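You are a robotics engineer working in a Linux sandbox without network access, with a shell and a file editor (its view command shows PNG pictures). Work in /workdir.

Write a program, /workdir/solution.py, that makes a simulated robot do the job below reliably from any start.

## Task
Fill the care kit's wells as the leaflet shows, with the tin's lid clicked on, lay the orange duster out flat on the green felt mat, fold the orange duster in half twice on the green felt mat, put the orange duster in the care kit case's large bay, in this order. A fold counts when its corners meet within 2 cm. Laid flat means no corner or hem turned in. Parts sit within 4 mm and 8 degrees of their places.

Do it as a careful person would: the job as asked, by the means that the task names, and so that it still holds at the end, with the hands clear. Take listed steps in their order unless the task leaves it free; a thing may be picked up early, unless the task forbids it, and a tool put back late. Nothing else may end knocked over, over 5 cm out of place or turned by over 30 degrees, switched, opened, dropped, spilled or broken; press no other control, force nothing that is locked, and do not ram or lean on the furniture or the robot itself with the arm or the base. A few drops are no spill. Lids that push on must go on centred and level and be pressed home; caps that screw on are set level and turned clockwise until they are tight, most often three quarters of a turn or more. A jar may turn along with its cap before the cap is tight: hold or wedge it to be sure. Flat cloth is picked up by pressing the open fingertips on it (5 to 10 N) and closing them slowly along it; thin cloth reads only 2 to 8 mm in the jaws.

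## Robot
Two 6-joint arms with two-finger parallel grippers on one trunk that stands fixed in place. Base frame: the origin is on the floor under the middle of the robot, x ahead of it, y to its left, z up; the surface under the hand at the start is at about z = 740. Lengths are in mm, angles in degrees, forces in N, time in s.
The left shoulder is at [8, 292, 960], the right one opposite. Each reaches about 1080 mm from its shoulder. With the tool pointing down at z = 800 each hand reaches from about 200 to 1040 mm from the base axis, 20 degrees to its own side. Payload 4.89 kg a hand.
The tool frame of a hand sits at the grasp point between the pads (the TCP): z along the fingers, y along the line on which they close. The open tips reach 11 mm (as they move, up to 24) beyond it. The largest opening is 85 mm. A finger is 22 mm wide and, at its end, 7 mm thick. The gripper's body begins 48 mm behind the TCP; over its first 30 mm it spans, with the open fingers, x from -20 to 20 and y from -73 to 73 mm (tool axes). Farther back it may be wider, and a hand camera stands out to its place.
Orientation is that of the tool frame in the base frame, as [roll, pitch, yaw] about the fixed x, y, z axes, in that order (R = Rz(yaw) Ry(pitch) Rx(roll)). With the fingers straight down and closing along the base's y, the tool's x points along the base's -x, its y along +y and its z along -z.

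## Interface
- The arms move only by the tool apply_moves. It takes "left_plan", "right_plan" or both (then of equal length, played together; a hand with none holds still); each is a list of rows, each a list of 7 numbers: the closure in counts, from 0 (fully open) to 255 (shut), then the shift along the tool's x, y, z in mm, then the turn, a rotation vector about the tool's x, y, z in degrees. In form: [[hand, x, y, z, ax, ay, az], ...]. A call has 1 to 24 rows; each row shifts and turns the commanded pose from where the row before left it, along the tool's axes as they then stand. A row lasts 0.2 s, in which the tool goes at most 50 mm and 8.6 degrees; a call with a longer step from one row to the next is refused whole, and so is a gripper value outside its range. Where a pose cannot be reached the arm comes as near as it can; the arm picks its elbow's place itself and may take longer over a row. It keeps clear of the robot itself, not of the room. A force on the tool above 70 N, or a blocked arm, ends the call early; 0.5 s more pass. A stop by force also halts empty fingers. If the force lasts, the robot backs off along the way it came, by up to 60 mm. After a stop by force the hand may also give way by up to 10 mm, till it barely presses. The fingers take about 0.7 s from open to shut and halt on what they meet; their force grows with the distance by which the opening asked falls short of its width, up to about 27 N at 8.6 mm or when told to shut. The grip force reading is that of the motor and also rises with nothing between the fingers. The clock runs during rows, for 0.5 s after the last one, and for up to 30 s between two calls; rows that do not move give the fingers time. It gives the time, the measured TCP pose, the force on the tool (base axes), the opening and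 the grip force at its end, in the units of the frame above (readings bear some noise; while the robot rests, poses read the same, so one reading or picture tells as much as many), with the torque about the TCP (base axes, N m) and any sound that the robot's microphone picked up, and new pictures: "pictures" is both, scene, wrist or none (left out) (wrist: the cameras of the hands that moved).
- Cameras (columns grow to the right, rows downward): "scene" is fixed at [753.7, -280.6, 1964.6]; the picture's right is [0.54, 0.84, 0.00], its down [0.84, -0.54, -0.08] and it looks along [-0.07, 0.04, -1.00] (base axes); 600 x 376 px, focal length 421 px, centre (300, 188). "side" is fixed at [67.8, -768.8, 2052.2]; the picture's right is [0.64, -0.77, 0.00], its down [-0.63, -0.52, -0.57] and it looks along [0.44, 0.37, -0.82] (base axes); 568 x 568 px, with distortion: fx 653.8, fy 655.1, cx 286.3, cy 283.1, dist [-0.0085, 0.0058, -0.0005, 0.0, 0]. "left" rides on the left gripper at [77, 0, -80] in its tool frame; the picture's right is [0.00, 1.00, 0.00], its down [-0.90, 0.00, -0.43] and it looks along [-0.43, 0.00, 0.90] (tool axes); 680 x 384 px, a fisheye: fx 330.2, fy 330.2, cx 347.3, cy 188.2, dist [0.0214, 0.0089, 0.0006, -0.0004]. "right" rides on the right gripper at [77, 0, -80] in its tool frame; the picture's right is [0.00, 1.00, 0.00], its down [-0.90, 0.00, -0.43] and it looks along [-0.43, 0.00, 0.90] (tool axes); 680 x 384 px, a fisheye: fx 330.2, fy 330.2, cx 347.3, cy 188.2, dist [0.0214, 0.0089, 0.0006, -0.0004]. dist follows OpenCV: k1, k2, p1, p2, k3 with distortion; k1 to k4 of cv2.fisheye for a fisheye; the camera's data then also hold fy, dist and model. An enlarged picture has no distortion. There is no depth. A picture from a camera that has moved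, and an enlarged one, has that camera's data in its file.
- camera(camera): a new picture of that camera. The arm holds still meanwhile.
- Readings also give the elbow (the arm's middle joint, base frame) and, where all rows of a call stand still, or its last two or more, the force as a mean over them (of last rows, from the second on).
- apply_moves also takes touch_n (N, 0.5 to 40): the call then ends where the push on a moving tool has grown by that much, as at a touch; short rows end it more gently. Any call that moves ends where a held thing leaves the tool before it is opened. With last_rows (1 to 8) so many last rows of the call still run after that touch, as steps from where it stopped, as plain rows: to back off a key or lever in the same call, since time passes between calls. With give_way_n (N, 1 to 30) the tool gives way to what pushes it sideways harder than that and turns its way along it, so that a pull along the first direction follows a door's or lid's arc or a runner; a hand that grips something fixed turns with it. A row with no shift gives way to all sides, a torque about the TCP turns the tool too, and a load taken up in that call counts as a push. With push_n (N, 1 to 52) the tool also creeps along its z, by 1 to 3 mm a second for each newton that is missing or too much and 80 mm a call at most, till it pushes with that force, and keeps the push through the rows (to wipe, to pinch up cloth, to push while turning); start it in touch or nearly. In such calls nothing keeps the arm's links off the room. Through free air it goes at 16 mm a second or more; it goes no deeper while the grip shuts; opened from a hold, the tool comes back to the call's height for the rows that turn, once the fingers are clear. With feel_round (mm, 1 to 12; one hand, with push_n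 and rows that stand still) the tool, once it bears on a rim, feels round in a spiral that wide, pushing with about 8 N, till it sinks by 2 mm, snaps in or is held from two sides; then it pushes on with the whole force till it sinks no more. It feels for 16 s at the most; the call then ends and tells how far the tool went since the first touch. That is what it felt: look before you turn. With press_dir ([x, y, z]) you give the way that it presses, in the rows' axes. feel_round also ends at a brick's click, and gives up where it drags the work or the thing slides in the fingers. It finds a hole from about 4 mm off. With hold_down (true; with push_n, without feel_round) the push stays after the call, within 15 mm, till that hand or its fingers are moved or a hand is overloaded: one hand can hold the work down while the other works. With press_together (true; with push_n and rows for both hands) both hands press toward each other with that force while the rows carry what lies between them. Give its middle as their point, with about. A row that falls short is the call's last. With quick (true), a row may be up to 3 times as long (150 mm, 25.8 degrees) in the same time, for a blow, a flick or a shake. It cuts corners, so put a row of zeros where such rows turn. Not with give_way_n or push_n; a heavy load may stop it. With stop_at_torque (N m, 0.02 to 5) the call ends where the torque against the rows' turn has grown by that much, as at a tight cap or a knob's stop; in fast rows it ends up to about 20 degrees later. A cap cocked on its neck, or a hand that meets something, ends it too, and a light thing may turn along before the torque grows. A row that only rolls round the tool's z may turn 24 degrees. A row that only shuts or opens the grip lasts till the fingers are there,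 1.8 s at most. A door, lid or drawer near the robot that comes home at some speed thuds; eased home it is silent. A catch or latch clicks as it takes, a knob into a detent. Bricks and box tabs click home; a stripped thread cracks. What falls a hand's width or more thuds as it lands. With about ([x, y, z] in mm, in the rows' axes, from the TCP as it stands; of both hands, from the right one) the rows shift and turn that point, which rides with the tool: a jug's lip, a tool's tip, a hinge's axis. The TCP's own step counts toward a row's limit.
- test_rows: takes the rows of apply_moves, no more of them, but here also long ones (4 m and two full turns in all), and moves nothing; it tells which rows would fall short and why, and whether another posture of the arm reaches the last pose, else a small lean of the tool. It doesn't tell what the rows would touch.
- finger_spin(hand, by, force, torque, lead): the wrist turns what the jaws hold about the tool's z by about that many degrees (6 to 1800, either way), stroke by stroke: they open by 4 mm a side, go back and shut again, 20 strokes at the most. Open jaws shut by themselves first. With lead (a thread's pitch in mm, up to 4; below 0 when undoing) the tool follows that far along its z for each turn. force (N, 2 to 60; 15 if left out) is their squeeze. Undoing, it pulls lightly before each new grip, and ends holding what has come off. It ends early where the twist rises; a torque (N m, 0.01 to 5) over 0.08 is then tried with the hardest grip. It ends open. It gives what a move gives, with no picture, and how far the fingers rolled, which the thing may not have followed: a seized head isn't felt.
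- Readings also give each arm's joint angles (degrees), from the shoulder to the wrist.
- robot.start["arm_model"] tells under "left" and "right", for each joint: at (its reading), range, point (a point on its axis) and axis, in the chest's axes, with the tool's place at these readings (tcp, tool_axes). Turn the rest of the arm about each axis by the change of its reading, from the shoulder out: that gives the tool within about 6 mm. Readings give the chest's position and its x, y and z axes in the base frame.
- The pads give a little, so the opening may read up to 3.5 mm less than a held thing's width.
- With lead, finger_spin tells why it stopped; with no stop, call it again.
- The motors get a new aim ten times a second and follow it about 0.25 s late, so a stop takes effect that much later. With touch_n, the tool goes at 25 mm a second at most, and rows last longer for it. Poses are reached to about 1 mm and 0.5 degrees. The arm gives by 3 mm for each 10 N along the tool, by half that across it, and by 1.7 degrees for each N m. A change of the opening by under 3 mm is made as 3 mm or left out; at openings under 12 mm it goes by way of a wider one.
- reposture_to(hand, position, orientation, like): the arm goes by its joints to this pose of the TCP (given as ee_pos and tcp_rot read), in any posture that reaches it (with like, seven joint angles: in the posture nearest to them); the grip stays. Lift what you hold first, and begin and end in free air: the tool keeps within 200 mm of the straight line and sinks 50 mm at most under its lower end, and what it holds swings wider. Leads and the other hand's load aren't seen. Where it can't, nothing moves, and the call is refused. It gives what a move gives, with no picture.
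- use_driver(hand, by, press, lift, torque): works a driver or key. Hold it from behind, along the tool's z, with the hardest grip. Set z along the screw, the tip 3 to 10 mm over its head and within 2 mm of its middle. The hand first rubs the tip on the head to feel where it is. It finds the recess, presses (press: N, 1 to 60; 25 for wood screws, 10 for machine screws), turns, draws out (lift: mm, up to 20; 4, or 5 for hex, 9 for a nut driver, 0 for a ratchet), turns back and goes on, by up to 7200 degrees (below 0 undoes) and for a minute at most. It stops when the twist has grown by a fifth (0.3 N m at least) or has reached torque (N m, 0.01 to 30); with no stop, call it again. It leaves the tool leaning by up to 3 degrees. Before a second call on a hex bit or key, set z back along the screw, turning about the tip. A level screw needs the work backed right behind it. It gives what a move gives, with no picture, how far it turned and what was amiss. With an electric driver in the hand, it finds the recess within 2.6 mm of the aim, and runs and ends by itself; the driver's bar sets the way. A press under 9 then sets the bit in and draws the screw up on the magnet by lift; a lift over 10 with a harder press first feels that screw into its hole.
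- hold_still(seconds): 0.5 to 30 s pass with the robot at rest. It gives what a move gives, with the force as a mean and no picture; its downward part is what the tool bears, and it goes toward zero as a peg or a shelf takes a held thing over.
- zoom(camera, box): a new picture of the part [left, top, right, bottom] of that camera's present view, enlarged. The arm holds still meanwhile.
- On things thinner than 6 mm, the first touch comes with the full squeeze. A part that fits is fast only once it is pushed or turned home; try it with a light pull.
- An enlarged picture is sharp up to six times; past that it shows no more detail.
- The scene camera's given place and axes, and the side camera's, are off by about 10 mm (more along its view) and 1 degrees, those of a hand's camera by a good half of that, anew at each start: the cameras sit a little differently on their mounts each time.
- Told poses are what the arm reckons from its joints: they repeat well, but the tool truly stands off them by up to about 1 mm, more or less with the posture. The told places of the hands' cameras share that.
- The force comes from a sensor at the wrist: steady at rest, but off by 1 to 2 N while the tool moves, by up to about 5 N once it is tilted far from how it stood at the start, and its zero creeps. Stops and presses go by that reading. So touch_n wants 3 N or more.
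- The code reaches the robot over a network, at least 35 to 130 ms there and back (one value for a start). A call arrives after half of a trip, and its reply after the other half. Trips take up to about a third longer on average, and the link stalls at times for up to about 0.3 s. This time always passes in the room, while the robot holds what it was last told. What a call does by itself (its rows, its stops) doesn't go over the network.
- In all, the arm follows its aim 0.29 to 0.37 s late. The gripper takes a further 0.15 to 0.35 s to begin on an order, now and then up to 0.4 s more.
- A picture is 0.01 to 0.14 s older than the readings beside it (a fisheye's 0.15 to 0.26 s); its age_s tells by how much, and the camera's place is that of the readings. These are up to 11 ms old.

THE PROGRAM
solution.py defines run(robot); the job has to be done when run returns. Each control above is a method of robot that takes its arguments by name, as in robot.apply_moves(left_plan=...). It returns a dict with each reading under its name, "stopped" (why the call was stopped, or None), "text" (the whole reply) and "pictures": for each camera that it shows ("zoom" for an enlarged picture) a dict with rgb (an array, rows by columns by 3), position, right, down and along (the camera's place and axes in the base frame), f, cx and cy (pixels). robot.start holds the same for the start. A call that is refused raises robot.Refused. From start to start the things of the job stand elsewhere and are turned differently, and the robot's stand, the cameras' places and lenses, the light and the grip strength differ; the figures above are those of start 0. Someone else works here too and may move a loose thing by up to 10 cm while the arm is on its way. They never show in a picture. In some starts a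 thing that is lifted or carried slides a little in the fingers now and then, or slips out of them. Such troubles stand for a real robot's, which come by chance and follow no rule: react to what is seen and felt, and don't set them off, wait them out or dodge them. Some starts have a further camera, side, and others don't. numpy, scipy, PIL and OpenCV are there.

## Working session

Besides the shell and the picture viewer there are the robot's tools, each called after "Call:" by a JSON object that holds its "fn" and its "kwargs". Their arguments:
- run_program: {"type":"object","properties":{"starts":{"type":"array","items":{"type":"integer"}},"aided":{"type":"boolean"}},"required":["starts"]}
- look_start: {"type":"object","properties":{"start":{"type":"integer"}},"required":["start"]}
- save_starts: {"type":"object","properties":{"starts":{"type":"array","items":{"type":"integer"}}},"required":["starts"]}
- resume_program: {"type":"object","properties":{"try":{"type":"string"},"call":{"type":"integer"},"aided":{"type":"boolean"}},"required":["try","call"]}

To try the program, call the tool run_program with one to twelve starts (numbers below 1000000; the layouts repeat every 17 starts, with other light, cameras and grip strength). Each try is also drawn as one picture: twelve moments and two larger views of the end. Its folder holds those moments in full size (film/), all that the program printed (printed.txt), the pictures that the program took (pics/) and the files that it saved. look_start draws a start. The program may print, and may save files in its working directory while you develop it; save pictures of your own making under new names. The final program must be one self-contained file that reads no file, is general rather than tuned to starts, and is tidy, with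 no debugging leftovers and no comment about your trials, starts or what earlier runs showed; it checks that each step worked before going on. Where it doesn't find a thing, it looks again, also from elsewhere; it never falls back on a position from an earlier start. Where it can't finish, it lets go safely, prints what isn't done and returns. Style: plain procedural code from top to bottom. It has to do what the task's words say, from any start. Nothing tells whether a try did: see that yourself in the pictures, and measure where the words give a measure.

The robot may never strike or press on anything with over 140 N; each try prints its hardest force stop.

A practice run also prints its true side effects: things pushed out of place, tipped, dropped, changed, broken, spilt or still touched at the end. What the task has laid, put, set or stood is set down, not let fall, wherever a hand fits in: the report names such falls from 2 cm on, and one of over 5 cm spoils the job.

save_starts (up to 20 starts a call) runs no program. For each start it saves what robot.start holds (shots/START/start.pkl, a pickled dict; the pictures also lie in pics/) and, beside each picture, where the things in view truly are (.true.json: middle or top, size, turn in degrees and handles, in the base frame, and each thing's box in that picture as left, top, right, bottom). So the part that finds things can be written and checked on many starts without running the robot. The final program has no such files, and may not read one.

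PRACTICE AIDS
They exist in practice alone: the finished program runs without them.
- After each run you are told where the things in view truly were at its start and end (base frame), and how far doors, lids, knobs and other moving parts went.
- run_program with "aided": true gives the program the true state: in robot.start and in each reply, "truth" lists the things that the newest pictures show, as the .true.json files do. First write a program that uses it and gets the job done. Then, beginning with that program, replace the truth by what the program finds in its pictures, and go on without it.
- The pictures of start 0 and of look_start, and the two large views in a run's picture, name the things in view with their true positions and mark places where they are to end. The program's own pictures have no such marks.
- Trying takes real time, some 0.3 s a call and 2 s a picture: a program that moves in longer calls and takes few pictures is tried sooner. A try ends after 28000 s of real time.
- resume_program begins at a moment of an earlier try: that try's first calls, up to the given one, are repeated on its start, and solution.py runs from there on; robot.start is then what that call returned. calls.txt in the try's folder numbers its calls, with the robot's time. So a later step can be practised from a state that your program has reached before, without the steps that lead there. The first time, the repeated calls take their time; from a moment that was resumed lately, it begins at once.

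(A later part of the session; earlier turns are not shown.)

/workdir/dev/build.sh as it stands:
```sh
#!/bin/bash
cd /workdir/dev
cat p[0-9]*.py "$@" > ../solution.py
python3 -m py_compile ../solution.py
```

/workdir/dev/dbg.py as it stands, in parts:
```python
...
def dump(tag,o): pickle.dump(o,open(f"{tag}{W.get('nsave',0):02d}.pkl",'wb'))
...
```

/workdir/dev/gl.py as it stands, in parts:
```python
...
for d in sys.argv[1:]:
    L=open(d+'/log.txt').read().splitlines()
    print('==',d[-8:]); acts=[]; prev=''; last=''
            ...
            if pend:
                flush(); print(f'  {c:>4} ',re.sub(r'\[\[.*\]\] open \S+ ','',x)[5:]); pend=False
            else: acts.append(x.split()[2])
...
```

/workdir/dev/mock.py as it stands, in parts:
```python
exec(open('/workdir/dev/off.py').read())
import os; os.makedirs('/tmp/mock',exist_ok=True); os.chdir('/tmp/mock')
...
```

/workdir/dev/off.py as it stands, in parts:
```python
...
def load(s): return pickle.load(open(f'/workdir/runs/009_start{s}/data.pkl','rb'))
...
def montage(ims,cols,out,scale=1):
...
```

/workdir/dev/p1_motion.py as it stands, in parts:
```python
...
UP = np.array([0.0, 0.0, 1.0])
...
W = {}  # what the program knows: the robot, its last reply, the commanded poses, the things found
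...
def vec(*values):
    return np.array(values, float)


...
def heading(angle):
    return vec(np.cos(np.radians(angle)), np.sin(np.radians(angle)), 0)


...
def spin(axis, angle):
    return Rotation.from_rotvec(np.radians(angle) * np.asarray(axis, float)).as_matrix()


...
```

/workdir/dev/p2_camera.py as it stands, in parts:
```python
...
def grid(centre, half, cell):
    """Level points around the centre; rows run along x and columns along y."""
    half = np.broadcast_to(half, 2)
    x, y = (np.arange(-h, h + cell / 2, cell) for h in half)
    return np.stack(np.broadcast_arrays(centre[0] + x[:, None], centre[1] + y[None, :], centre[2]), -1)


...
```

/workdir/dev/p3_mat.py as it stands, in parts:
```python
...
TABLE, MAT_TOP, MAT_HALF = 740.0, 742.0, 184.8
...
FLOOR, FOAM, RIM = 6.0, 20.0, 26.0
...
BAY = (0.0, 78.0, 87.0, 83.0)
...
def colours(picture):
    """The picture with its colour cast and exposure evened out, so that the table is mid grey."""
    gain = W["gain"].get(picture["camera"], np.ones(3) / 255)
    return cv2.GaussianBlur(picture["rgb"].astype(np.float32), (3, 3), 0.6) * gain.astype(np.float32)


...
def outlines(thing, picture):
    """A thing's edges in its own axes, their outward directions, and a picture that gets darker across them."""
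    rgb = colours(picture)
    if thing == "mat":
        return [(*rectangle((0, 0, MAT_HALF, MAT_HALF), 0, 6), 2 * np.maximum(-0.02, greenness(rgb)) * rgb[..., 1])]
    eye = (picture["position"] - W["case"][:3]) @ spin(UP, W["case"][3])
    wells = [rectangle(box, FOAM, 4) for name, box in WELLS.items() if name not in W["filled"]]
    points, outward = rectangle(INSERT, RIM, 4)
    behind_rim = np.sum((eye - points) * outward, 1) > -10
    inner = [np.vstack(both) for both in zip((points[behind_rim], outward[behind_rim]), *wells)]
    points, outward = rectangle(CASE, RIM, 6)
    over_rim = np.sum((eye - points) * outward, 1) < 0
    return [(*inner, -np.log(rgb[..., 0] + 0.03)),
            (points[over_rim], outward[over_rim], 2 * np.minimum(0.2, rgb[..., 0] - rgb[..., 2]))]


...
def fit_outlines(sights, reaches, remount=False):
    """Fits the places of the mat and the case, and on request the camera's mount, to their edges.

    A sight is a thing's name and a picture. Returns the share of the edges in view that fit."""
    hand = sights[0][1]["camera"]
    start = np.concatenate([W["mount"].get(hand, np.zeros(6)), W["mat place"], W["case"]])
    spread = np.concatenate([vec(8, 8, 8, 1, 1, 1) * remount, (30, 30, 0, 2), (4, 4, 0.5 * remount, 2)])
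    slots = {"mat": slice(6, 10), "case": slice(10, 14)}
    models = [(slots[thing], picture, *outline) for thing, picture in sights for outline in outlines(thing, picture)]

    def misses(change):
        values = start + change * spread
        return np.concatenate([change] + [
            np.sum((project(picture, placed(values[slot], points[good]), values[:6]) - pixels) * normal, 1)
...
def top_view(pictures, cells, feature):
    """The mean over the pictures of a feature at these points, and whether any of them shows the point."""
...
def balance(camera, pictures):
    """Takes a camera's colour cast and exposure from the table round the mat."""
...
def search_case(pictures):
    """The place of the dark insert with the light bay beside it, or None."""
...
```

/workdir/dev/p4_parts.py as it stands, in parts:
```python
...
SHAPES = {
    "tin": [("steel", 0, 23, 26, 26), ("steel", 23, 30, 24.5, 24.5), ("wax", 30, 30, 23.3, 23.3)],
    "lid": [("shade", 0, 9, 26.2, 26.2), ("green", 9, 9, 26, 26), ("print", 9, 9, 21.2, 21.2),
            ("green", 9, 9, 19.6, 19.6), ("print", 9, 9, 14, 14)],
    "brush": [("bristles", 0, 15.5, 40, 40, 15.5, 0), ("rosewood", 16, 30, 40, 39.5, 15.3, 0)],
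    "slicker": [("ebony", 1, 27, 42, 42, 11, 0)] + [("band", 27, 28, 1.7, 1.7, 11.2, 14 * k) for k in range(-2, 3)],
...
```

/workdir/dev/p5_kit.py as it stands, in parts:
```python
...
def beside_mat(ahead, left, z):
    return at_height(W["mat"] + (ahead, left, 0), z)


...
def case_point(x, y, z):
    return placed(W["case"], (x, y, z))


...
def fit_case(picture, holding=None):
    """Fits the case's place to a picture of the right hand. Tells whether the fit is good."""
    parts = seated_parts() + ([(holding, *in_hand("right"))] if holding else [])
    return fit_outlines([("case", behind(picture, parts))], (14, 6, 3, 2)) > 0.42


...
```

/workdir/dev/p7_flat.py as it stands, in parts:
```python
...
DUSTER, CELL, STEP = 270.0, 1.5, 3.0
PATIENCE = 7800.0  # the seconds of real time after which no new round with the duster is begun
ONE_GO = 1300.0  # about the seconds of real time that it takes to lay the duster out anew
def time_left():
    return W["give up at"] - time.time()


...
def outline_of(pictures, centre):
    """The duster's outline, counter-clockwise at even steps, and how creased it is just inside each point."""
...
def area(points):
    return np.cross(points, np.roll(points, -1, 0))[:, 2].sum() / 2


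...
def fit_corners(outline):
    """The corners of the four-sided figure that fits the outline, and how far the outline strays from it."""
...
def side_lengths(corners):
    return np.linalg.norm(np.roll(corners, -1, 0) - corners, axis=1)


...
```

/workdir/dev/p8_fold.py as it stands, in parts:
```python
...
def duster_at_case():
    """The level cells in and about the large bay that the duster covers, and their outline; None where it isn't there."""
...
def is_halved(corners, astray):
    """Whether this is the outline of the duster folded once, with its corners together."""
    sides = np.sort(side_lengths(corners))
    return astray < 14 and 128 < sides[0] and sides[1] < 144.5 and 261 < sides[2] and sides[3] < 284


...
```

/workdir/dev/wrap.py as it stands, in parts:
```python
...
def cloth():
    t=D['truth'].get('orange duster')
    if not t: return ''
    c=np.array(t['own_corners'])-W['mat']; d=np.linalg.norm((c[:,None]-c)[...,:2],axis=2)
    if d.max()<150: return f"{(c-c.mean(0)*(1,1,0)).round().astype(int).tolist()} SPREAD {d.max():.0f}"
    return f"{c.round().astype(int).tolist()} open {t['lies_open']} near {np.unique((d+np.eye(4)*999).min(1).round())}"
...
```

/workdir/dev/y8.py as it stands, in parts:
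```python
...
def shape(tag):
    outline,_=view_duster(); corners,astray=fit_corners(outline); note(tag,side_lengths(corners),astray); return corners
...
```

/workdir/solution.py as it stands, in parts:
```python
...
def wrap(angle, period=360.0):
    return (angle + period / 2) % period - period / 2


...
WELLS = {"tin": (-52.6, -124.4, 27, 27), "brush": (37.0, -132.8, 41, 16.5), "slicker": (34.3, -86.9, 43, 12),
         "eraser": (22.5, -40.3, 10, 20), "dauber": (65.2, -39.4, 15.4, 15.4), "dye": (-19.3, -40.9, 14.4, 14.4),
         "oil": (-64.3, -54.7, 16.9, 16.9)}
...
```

View /workdir/runs/068_start108/film.png

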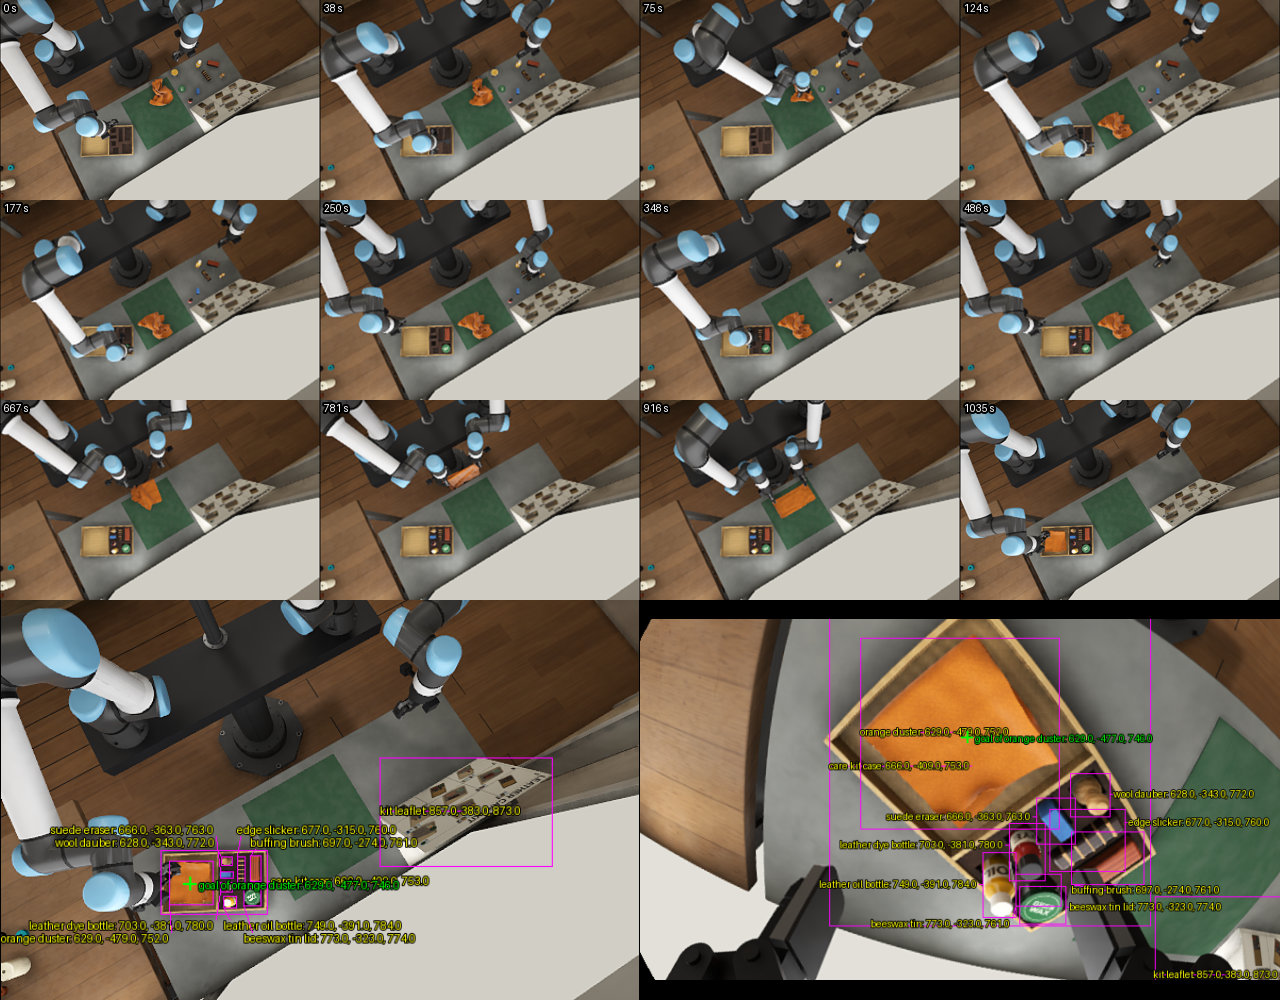

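```bash
cd /workdir/dev; cat > /tmp/r1.py <<'E'
exec(open('/workdir/dev/off.py').read())
import os,re
def pic(f):
    j=json.load(open(f[:-4]+'.json')); p={k:(np.array(v) if isinstance(v,list) else v) for k,v in j.items()}
    p.update(rgb=np.array(Image.open(f).convert('RGB')),camera=f.split('_')[-1][:-4],gap=85); return p
def img(ps,c,h,o):
    cells=grid(c,h,CELL); im=np.clip(np.dstack([top_view(ps,cells,lambda p:colours(p)[...,k])[0] for k in range(3)])*255,0,255).astype(np.uint8).copy()
    for p in o: q=(p-cells[0,0])/CELL; cv2.circle(im,(int(round(q[1])),int(round(q[0]))),0,(255,255,255))
    return im[::-1,::-1].copy()
TR={102:(720,-180,669,-566,202),103:(520,20,504,-375,-80),104:(720,-130,733,-458,100),105:(720,-230,646,-544,16),106:(870,-180,860,-544,-34),107:(770,-80,744,-432,19),108:(670,-30,666,-409,152),109:(820,-80,874,-458,-56),110:(770,-30,728,-357,-17),111:(770,-180,757,-596,-136)}
out=[]
for s in map(int,sys.argv[1:]):
    fs=sorted(glob.glob(f'/workdir/runs/068_start{s}/pics/*.png'),key=lambda f:int(os.path.basename(f).split('_')[0])); fs=[f for f in fs if '/000_' not in f]
    n=[int(os.path.basename(f).split('_')[0]) for f in fs]; t=TR[s]
    W.update(mount={},gain={},mat=vec(t[0],t[1],742),case=np.zeros(4),filled=[]); W['mat place']=vec(*W['mat'],0); W['give up at']=1e18
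    for h,ps in (('left',fs[:4]),('right',fs[4:8])):
        ps=[pic(f) for f in ps]; balance(h,ps); fit_outlines([('mat',p) for p in ps],(36,14,5,3),remount=True)
    p=pic(fs[8]); pl=search_case([p]); W['case']=pl; fit_case(p); fit_case(pic(fs[9]))
    fit_outlines([('mat',p) for p in ps]+[('case',pic(f)) for f in fs[10:13]],(7,4,2,2),remount=True)
    flat=False; half=False
    for i in range(len(fs)-1):
        if 'left' in fs[i] and n[i+1]==n[i]+1:
            ps=[pic(fs[i]),pic(fs[i+1])]
            if ps[0]['position'][2]<1050: continue
            r=outline_of(ps,beside_mat(0,30,MAT_TOP+3))
            if r is None: continue
            o,cr=r; c,a=fit_corners(o); sl=np.sort(side_lengths(c)); sh=area(o)/270**2
            if sh<0.75 and (flat or half):
                ok=is_halved(c,a); tag='H' if flat else 'Q'
                print(s,n[i],tag,'%.2f'%sh,sl.round(1),'astray %.1f cr %.2f'%(a,cr.mean()),ok if flat else '',flush=True)
                im=img(ps,o.mean(0),(110,160) if flat else 110,o); cv2.putText(im,f'{s} {n[i]} {ok if flat else ""}',(2,12),0,0.45,(255,255,255)); out.append((tag,im))
                half=flat and ok
            flat=sl[0]>256 and a<16 and sh>0.9
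    if s in (102,103,104,105,108,111):
        W['filled']=list(SHAPES); W['tin']=0.
        it=iter([pic(f) for f in fs[-2:]]); look=lambda *a:next(it); rise=lambda *a:0; W['grip']={}
        if s==105: W['case']=W['case']+(5,5,0,-1)
        cov,o=duster_at_case(); local=((o-W['case'][:3])@spin(UP,W['case'][3]))[:,:2]-BAY[:2]; sh,l=sorted(cv2.minAreaRect(local.astype(np.float32))[1])
        print(s,'BAY %.1f %.1f fill %.3f'%(sh,l,area(o)/sh/l),fit_corners(o)[1],flush=True)
        im=img([pic(f) for f in fs[-2:]],o.mean(0),110,o); cv2.putText(im,f'{s} bay',(2,12),0,0.45,(255,255,255)); out.append(('Q',im))
pickle.dump(out,open(f'/tmp/o{sys.argv[1]}.pkl','wb'))
E
export OMP_NUM_THREADS=1 OPENBLAS_NUM_THREADS=1
(timeout 100 python3 /tmp/r1.py 111 109 107 102 105 > /tmp/a.txt 2>&1 & timeout 100 python3 /tmp/r1.py 106 110 104 103 108 > /tmp/b.txt 2>&1; wait); cat /tmp/a.txt /tmp/b.txt
python3 - <<'E'
exec(open('/workdir/dev/off.py').read())
o=sum([pickle.load(open(f,'rb')) for f in ('/tmp/o111.pkl','/tmp/o106.pkl')],[])
montage([i for t,i in o if t=='H'],7,'h68.png'); montage([i for t,i in o if t=='Q'],7,'q68.png',1.3)
E
```

```text
111 516 H 0.51 [135.  136.6 275.2 279. ] astray 12.8 cr 0.07 True
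111 540 Q 0.26 [133.5 135.8 140.3 141.4] astray 11.7 cr 0.12 
111 650 H 0.52 [133.9 139.4 271.9 293. ] astray 18.7 cr 0.06 False
111 702 H 0.52 [127.9 144.9 271.6 292.2] astray 19.4 cr 0.13 False
111 744 H 0.49 [123.9 137.2 270.6 281.4] astray 6.7 cr 0.16 False
111 845 H 0.52 [125.1 153.9 275.1 275.7] astray 7.9 cr 0.30 False
111 887 H 0.51 [133.3 137.5 275.6 276.1] astray 3.0 cr 0.06 True
111 910 Q 0.26 [132.6 138.7 140.7 141.3] astray 14.7 cr 0.25 
111 1036 H 0.48 [119.9 140.3 272.1 272.4] astray 6.9 cr 0.31 False
111 1087 H 0.51 [134.9 137.4 273.2 277. ] astray 11.6 cr 0.04 True
111 1110 Q 0.26 [128.9 134.1 142.2 142.7] astray 7.1 cr 0.10 
111 BAY 135.9 136.2 fill 0.941 6.802102019449708
109 586 H 0.53 [131.4 146.4 276.8 288.8] astray 16.1 cr 0.16 False
109 668 H 0.51 [135.  137.2 272.2 277.8] astray 6.8 cr 0.06 True
109 691 Q 0.26 [132.7 134.3 138.9 141.5] astray 5.6 cr 0.04 
109 807 H 0.51 [133.7 139.2 274.  274.9] astray 4.2 cr 0.09 True
109 830 Q 0.27 [136.  139.  143.4 148.8] astray 11.6 cr 0.17 
109 968 H 0.52 [132.6 139.2 273.9 287.3] astray 13.3 cr 0.04 False
109 1010 H 0.51 [127.9 147.6 270.2 273.5] astray 6.1 cr 0.20 False
109 1052 H 0.52 [134.8 136.9 275.5 279.9] astray 8.7 cr 0.05 True
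109 1074 Q 0.27 [137.9 138.1 142.8 148.3] astray 13.1 cr 0.11 
107 566 H 0.51 [135.  135.3 275.5 284.2] astray 14.0 cr 0.15 False
107 781 H 0.51 [134.3 136.7 273.9 278. ] astray 7.9 cr 0.08 True
107 805 Q 0.26 [130.4 138.8 142.2 144. ] astray 4.6 cr 0.17 
107 971 H 0.51 [133.4 134.8 273.9 276. ] astray 5.0 cr 0.05 True
107 993 Q 0.26 [131.6 137.7 140.7 144.4] astray 7.5 cr 0.15 
102 536 H 0.52 [137.1 138.7 275.  277.9] astray 13.1 cr 0.11 True
102 559 Q 0.27 [134.7 139.9 143.6 144.8] astray 9.0 cr 0.16 
102 BAY 135.7 138.9 fill 0.944 12.02417307197788
105 437 H 0.51 [135.1 136.9 271.4 276.4] astray 3.6 cr 0.05 True
105 462 Q 0.26 [133.3 133.4 139.3 145.2] astray 12.2 cr 0.11 
105 BAY 138.3 139.0 fill 0.922 7.2459861178055505
106 531 H 0.51 [136.1 136.5 274.9 278. ] astray 11.4 cr 0.05 True
106 554 Q 0.27 [134.6 139.4 143.2 148.7] astray 14.1 cr 0.09 
106 624 H 0.53 [135.7 147.1 274.3 285.5] astray 17.2 cr 0.23 False
106 992 H 0.50 [131.5 134.8 265.7 287.7] astray 8.8 cr 0.20 False
106 1043 H 0.49 [127.8 132.6 278.2 280.4] astray 9.2 cr 0.49 False
106 1094 H 0.52 [135.7 139.1 273.2 282.1] astray 5.5 cr 0.06 True
106 1118 Q 0.26 [124.7 141.  143.4 145.5] astray 8.7 cr 0.26 
110 472 H 0.52 [134.6 138.6 272.  278.5] astray 4.2 cr 0.08 True
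110 497 Q 0.27 [136.  140.8 141.  145.2] astray 4.3 cr 0.26 
110 642 H 0.52 [134.9 139.5 274.1 276.4] astray 4.9 cr 0.09 True
110 667 Q 0.27 [136.3 139.4 140.2 147.9] astray 8.1 cr 0.18 
110 767 H 0.51 [128.3 140.1 277.3 281. ] astray 6.6 cr 0.18 True
110 786 Q 0.68 [181.3 182.  270.9 273.4] astray 4.9 cr 0.09 
110 809 H 0.51 [129.  138.  275.8 277.3] astray 5.4 cr 0.20 True
110 833 Q 0.26 [137.1 137.6 138.7 142.6] astray 4.0 cr 0.24 
110 1111 H 0.52 [134.3 139.2 276.7 281.2] astray 9.9 cr 0.24 True
110 1146 Q 0.28 [138.2 139.9 142.2 150.6] astray 9.7 cr 0.31 
104 724 H 0.50 [129.8 135.1 274.8 282. ] astray 22.7 cr 0.16 False
104 847 H 0.51 [134.  135.5 270.9 280.9] astray 6.0 cr 0.09 True
104 870 Q 0.27 [136.  141.5 142.  144.6] astray 10.7 cr 0.27 
104 1058 H 0.72 [186.6 198.3 272.  273.5] astray 11.9 cr 0.16 False
104 1080 H 0.51 [132.3 137.  273.2 278.7] astray 11.3 cr 0.11 True
104 1103 Q 0.26 [133.1 136.3 137.5 141.9] astray 10.6 cr 0.14 
104 BAY 133.3 145.4 fill 0.875 13.696305661970065
103 480 H 0.51 [131.9 137.4 273.3 276.9] astray 8.5 cr 0.04 True
103 503 Q 0.27 [132.4 135.5 143.2 149.5] astray 12.2 cr 0.15 
103 613 H 0.51 [123.5 146.1 272.8 289.9] astray 21.1 cr 0.29 False
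103 674 H 0.50 [132.  135.3 274.3 275. ] astray 4.0 cr 0.07 True
103 698 Q 0.26 [135.  135.7 139.3 141.3] astray 6.0 cr 0.12 
103 BAY 137.9 140.6 fill 0.885 8.71897583075415
108 555 H 0.51 [136.9 137.9 273.4 276.3] astray 6.5 cr 0.10 True
108 578 Q 0.27 [134.2 137.8 143.8 145.8] astray 5.0 cr 0.18 
108 BAY 137.7 138.2 fill 0.923 7.166535392062397
```

View /workdir/pics/h68.png

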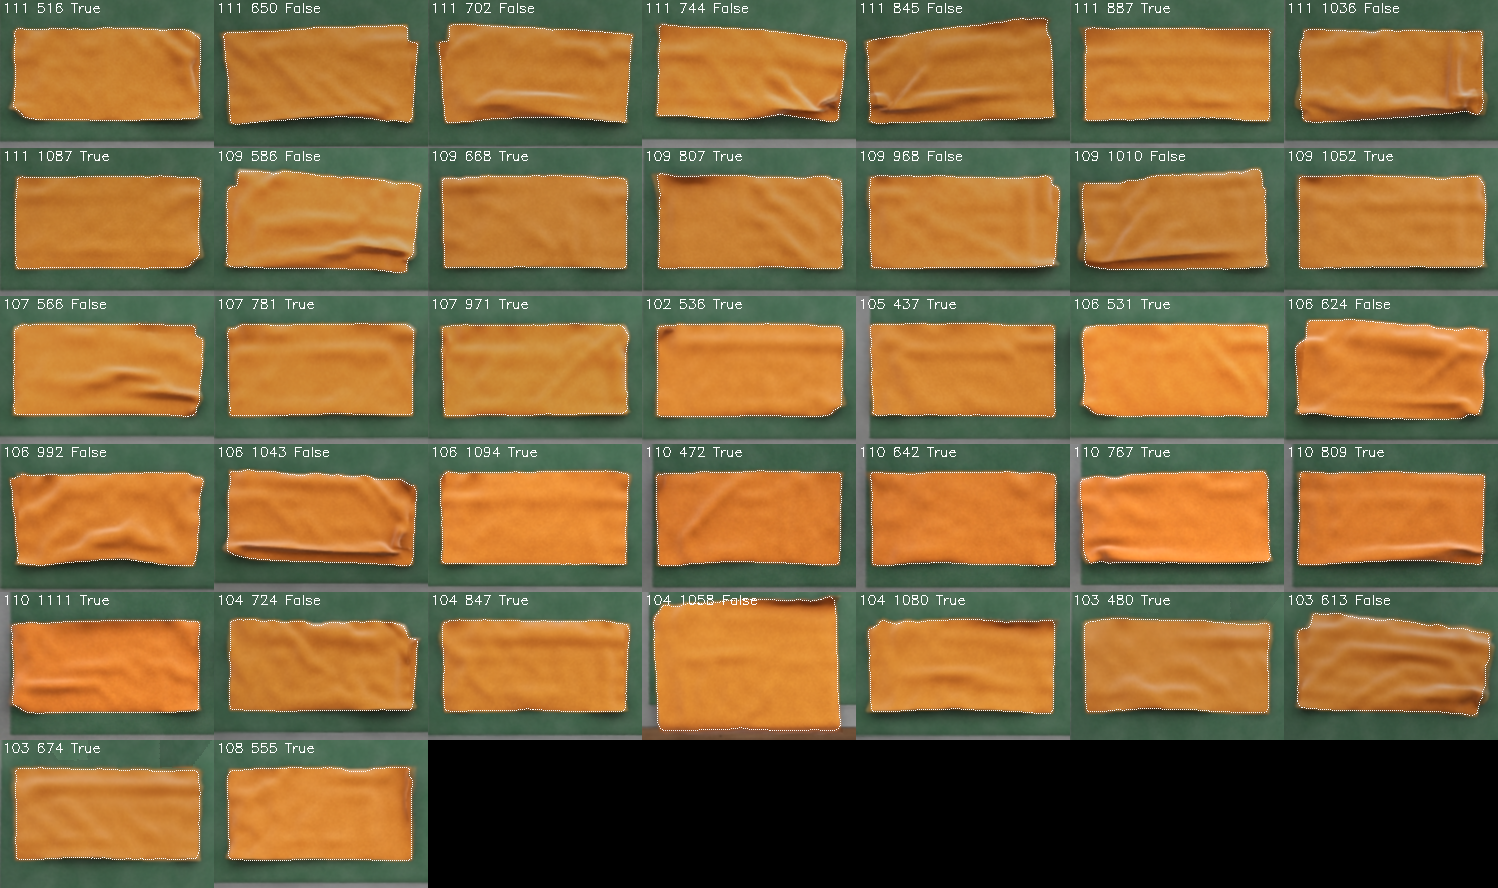

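View /workdir/pics/q68.png

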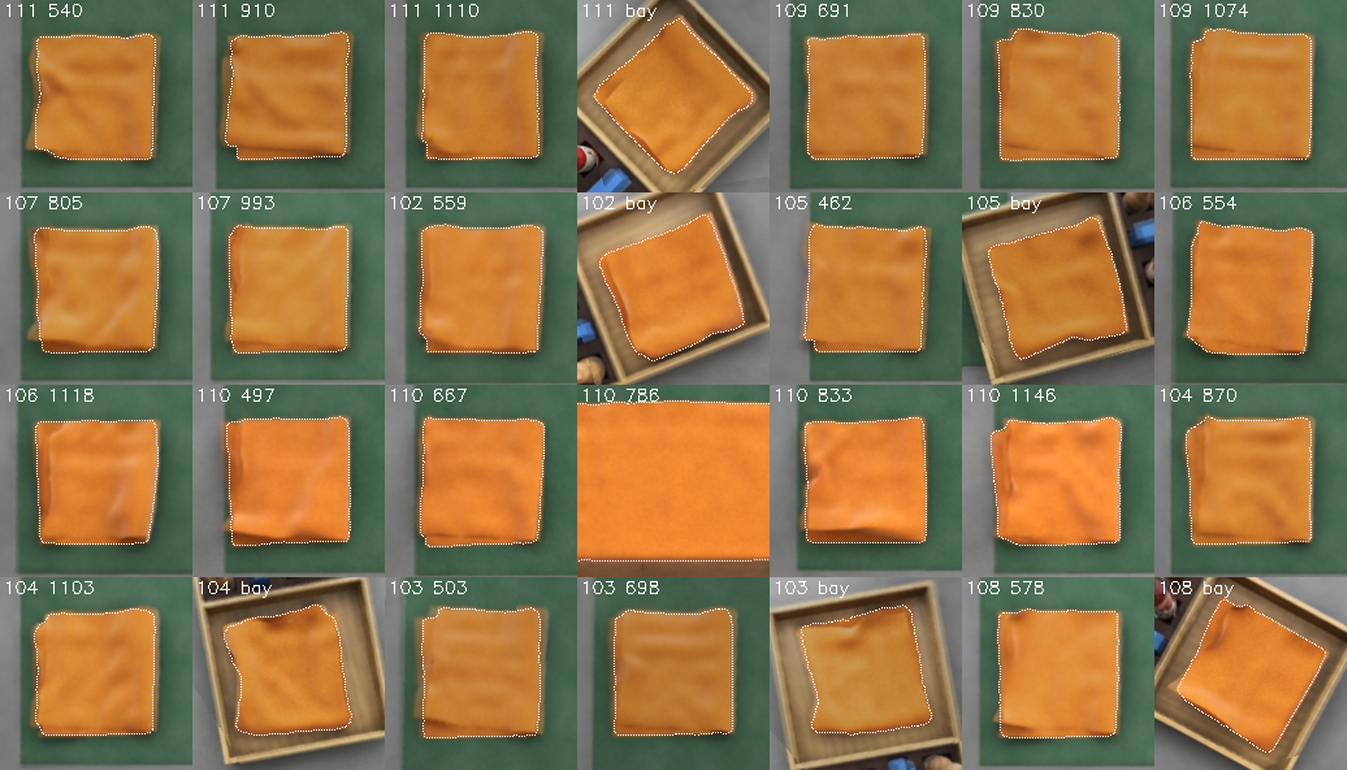

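```bash
cd /workdir/dev; cat > /tmp/r2.py <<'E'
src=open('/tmp/r1.py').read(); exec(src[:src.index('out=[]')])
import ast
R=[]
def feat(tag,ps,sp):
    global look,rise
    it=iter(ps); look=lambda *a:next(it); rise=lambda *a:0; W['grip']={}; W['give up at']=1e18
    r=duster_at_case()
    if r is None: return
    cov,o=r; bay=case_point(*BAY[:2],FLOOR+8); course=min(W['case'][3]+vec(0,180),key=lambda c:heading(c)@(bay-W['base']['right']))
    way=heading(course-135); corner=o[np.argmax(o@way)]
    cells=grid(bay,120,1.5); m=np.zeros(cells.shape[:2],np.uint8); cv2.fillPoly(m,[np.round((o-cells[0,0])/1.5)[:,1::-1].astype(np.int32)],1)
    inner=ndimage.binary_erosion(m,iterations=4)
    sl=np.max([ndimage.gaussian_gradient_magnitude(top_view([p],cells,lambda p:np.log(colours(p)[...,0]+0.05))[0],1) for p in ps],0)
    near=inner&(np.linalg.norm(cells-corner,axis=2)<55)
    local=((o-W['case'][:3])@spin(UP,W['case'][3]))[:,:2]; s,l=sorted(cv2.minAreaRect(local.astype(np.float32))[1])
    c=np.clip(sl/0.02-0.5,0,1)
    R.append((sp,tag,l,area(o)/s/l,c[near].mean(),np.percentile(sl[near],90),np.percentile(sl[near],98),c[inner].mean()))
for s,sp in ((102,21),(103,11),(104,18),(105,11),(108,28),(111,25)):
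    fs=sorted(glob.glob(f'/workdir/runs/068_start{s}/pics/*.png'),key=lambda f:int(os.path.basename(f).split('_')[0])); fs=[f for f in fs if '/000_' not in f]; t=TR[s]
    W.update(mount={},gain={},mat=vec(t[0],t[1],742),case=np.zeros(4),filled=[]); W['mat place']=vec(*W['mat'],0)
    ps=[pic(f) for f in fs[4:8]]; balance('right',ps); fit_outlines([('mat',p) for p in ps],(36,14,5,3),remount=True)
    p=pic(fs[8]); W['case']=search_case([p]); fit_case(p); fit_case(pic(fs[9]))
    fit_outlines([('mat',p) for p in ps]+[('case',pic(f)) for f in fs[10:13]],(7,4,2,2),remount=True)
    feat(str(s),[pic(f) for f in fs[-2:]],sp)
spread=lambda c:np.linalg.norm((c[:,None]-c)[...,:2],axis=2).max()
for f in sorted(glob.glob('/workdir/runs/067*/bay*.pkl')):
    v=pickle.load(open(f,'rb')); W.update(v['W']); feat(f[-18:-4],v['pictures'],spread(np.array(v['truth']['own_corners'])))
for d in sorted(glob.glob('/workdir/runs/06[3-6]_start*')):
    try:
        K=[k for k in (pickle.load(open(f,'rb')) for f in sorted(glob.glob(d+'/keep*.pkl'))) if k[0]=='bay']
        ends=[np.array(ast.literal_eval(re.search(r'\[\[.*\]\]',l).group(0)),float) for l in open(d+'/log.txt') if l.startswith('   cloth end')]
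        if len(K)>1 and ends and spread(ends[0])<50: W.update(K[0][3]); feat(d[-11:],[K[0][2],K[1][2]],spread(ends[0]))
    except Exception as e: print(d,repr(e))
for r in sorted(R): print('%3.0f %-15s long %.0f fill %.2f | corner %.2f p90 %.3f p98 %.3f all %.2f'%r)
E
timeout 100 python3 /tmp/r2.py
```

```text
 11 103             long 141 fill 0.88 | corner 0.26 p90 0.030 p98 0.047 all 0.12
 11 105             long 139 fill 0.92 | corner 0.04 p90 0.013 p98 0.021 all 0.10
 15 066_start68     long 138 fill 0.91 | corner 0.24 p90 0.038 p98 0.075 all 0.13
 16 _start93/bay12  long 140 fill 0.89 | corner 0.33 p90 0.044 p98 0.067 all 0.24
 16 063_start58     long 140 fill 0.92 | corner 0.38 p90 0.069 p98 0.120 all 0.24
 17 066_start78     long 137 fill 0.94 | corner 0.31 p90 0.040 p98 0.066 all 0.16
 18 104             long 145 fill 0.88 | corner 0.32 p90 0.032 p98 0.050 all 0.16
 18 063_start63     long 141 fill 0.91 | corner 0.28 p90 0.025 p98 0.034 all 0.14
 19 _start96/bay18  long 146 fill 0.88 | corner 0.34 p90 0.051 p98 0.092 all 0.22
 19 066_start71     long 139 fill 0.89 | corner 0.32 p90 0.084 p98 0.135 all 0.17
 21 102             long 139 fill 0.94 | corner 0.17 p90 0.035 p98 0.073 all 0.10
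 22 start100/bay09  long 146 fill 0.90 | corner 0.27 p90 0.030 p98 0.047 all 0.15
 22 start100/bay20  long 141 fill 0.87 | corner 0.35 p90 0.050 p98 0.089 all 0.21
 24 _start96/bay09  long 144 fill 0.91 | corner 0.37 p90 0.057 p98 0.117 all 0.21
 24 _start85/bay19  long 139 fill 0.91 | corner 0.29 p90 0.040 p98 0.064 all 0.17
 25 066_start77     long 150 fill 0.86 | corner 0.32 p90 0.051 p98 0.086 all 0.15
 25 111             long 136 fill 0.94 | corner 0.17 p90 0.025 p98 0.059 all 0.09
 26 066_start69     long 143 fill 0.89 | corner 0.40 p90 0.035 p98 0.054 all 0.18
 28 063_start66     long 150 fill 0.82 | corner 0.21 p90 0.025 p98 0.054 all 0.26
 28 108             long 138 fill 0.92 | corner 0.40 p90 0.041 p98 0.069 all 0.14
 33 066_start82     long 145 fill 0.87 | corner 0.15 p90 0.032 p98 0.095 all 0.14
 37 _start94/bay13  long 157 fill 0.84 | corner 0.33 p90 0.046 p98 0.094 all 0.10
 46 _start92/bay18  long 144 fill 0.79 | corner 0.18 p90 0.025 p98 0.050 all 0.34
```

```bash
cd /workdir/dev; sed -i 's/^PATIENCE = 7800.0/PATIENCE = 22000.0/; s/^ONE_GO = 1300.0 .*/ONE_GO = 4000.0  # about the seconds of real time that it takes to get the duster well folded anew/' p7_flat.py; ./build.sh; python3 lint.py; diff ../runs/068_start102/solution.py ../solution.py; grep -nE "open\(|pickle|truth|import " ../solution.py | grep -v "reopen"; timeout 60 python3 /tmp/m2.py 2>&1 | grep -E "unf|Error|Traceback" | head
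python3 - <<'E'
exec(open('/workdir/dev/off.py').read())
N=['tin','brush','oil','dye','dauber','slicker','eraser']
E={102:((669,-566,-158),[(672,-430),(585,-456,22),(707,-492),(671,-521),(593,-553),(604,-498,22),(634,-537,-158)]),
103:((505,-374,-80),[(374,-343),(381,-433,-80),(440,-320),(462,-361),(478,-446),(426,-424,101),(469,-404,100)]),
104:((733,-458,100),[(866,-488),(857,-397,101),(798,-511),(777,-469),(760,-386),(812,-408,100),(769,-429,100)]),
105:((651,-539,15),[(634,-674),(721,-658,15),(603,-610),(642,-584),(725,-561),(707,-614,-165),(684,-572,15)]),
106:((860,-544,-34.5),[(747,-618),(816,-675,-34),(775,-553),(820,-567),(892,-614),(838,-635,-34),(855,-591,-34)]),
107:((743,-432,19),[(736,-568),(822,-546,19),(700,-506),(738,-478),(818,-448),(804,-504,19),(778,-463,-161)]),
108:((666,-409,152),[(773,-323),(697,-274,152),(749,-391),(703,-381),(628,-343),(677,-315,-29),(666,-363,152)]),
109:((873,-458,-56),[(742,-484),(784,-563,-56),(792,-435),(828,-464),(876,-534),(820,-535,-56),(852,-501,124)]),
110:((727,-357,-17),[(641,-460),(724,-495,163),(649,-390),(696,-391),(779,-415),(734,-451,163),(737,-403,163)]),
111:((757,-596,-136),[(709,-470),(637,-527,44),(765,-511),(742,-552),(682,-614),(671,-557,-136),(712,-583,45)])}
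for s,(c,P) in E.items():
    d=np.array([(spin(UP,-c[2])@vec(p[0]-c[0],p[1]-c[1],0))[:2]-WELLS[n][:2] for n,p in zip(N,P)])
    print(s,np.linalg.norm(d,axis=1).round(1),'yaw',max(abs(wrap(p[2]-c[2],180)) for p in P if len(p)>2))
E
```

```text
dups []
undefined k in top
unused ['run']
lines 1944 long []
1379,1380c1379,1380
< PATIENCE = 7800.0  # the seconds of real time after which no new round with the duster is begun
< ONE_GO = 1300.0  # about the seconds of real time that it takes to lay the duster out anew
---
> PATIENCE = 22000.0  # the seconds of real time after which no new round with the duster is begun
> ONE_GO = 4000.0  # about the seconds of real time that it takes to get the duster well folded anew
2:import itertools
3:import time
5:import cv2
6:import numpy as np
7:from scipy import ndimage
8:from scipy.optimize import least_squares
9:from scipy.spatial import cKDTree
10:from scipy.spatial.transform import Rotation
unf the duster is in the case, but its corners may lie apart
102 [1.3 0.7 1.4 0.6 1.2 0.7 1. ] yaw 0.0
103 [1.  0.6 0.2 1.3 1.1 1.3 0.9] yaw 1.0
104 [1.4 1.5 0.8 1.  1.1 1.3 0.3] yaw 1.0
105 [2.  0.3 1.5 1.1 1.2 0.4 0.8] yaw 0.0
106 [1.5 0.9 1.1 1.  0.8 1.  1.3] yaw 0.5
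107 [2.6 0.9 1.3 1.  0.5 1.  0.6] yaw 0.0
108 [2.3 1.4 0.6 1.2 1.2 1.3 1. ] yaw 1.0
109 [1.5 0.4 0.4 0.9 0.8 0.1 1.8] yaw 0.0
110 [0.9 0.5 0.7 0.8 1.7 1.  0.9] yaw 0.0
111 [0.6 1.4 1.  1.3 1.3 1.  0.9] yaw 1.0
```

View /workdir/runs/068_start109/film.png

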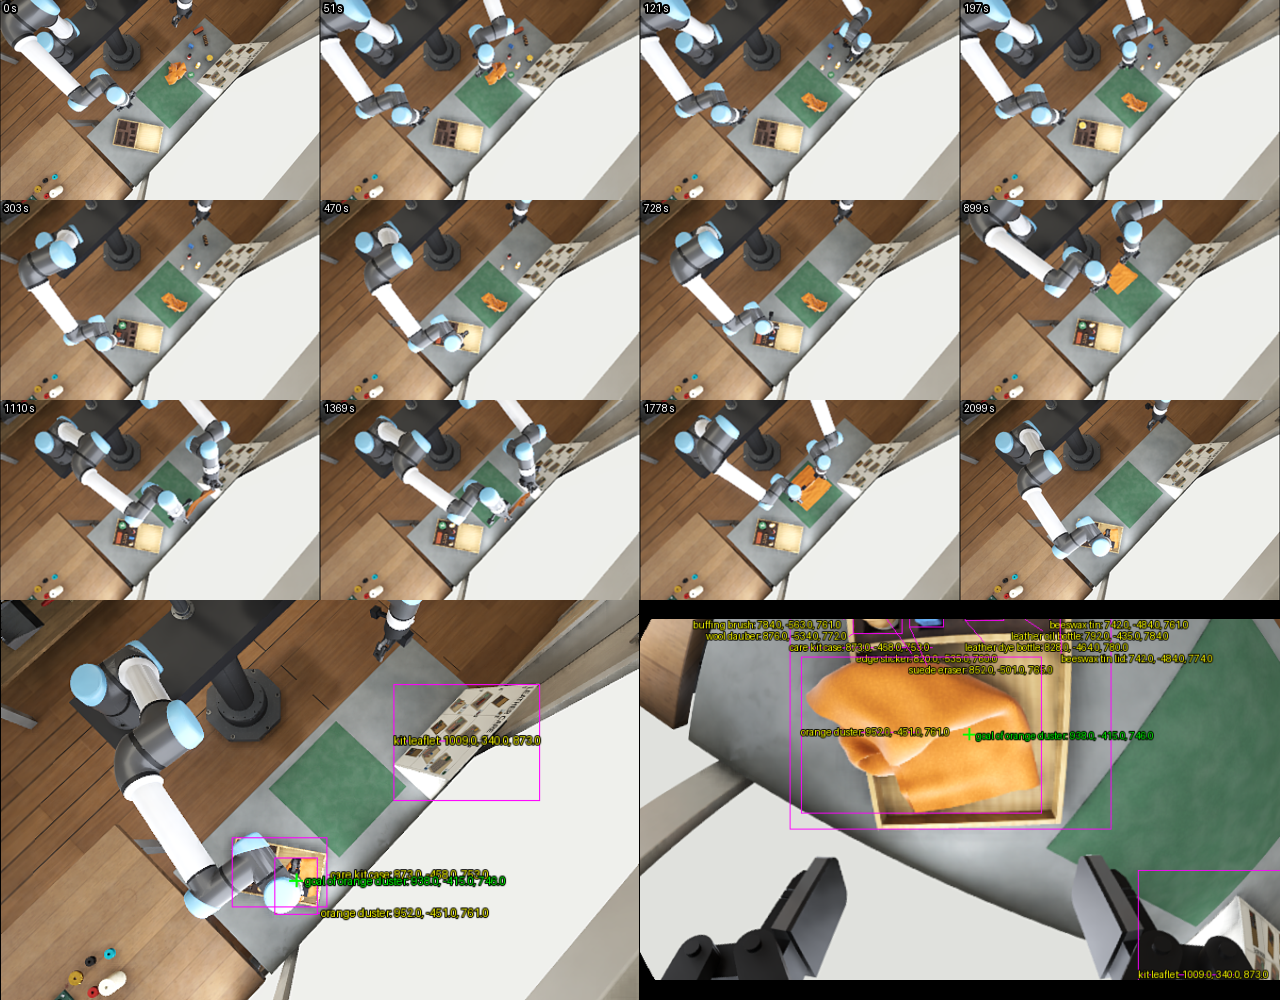

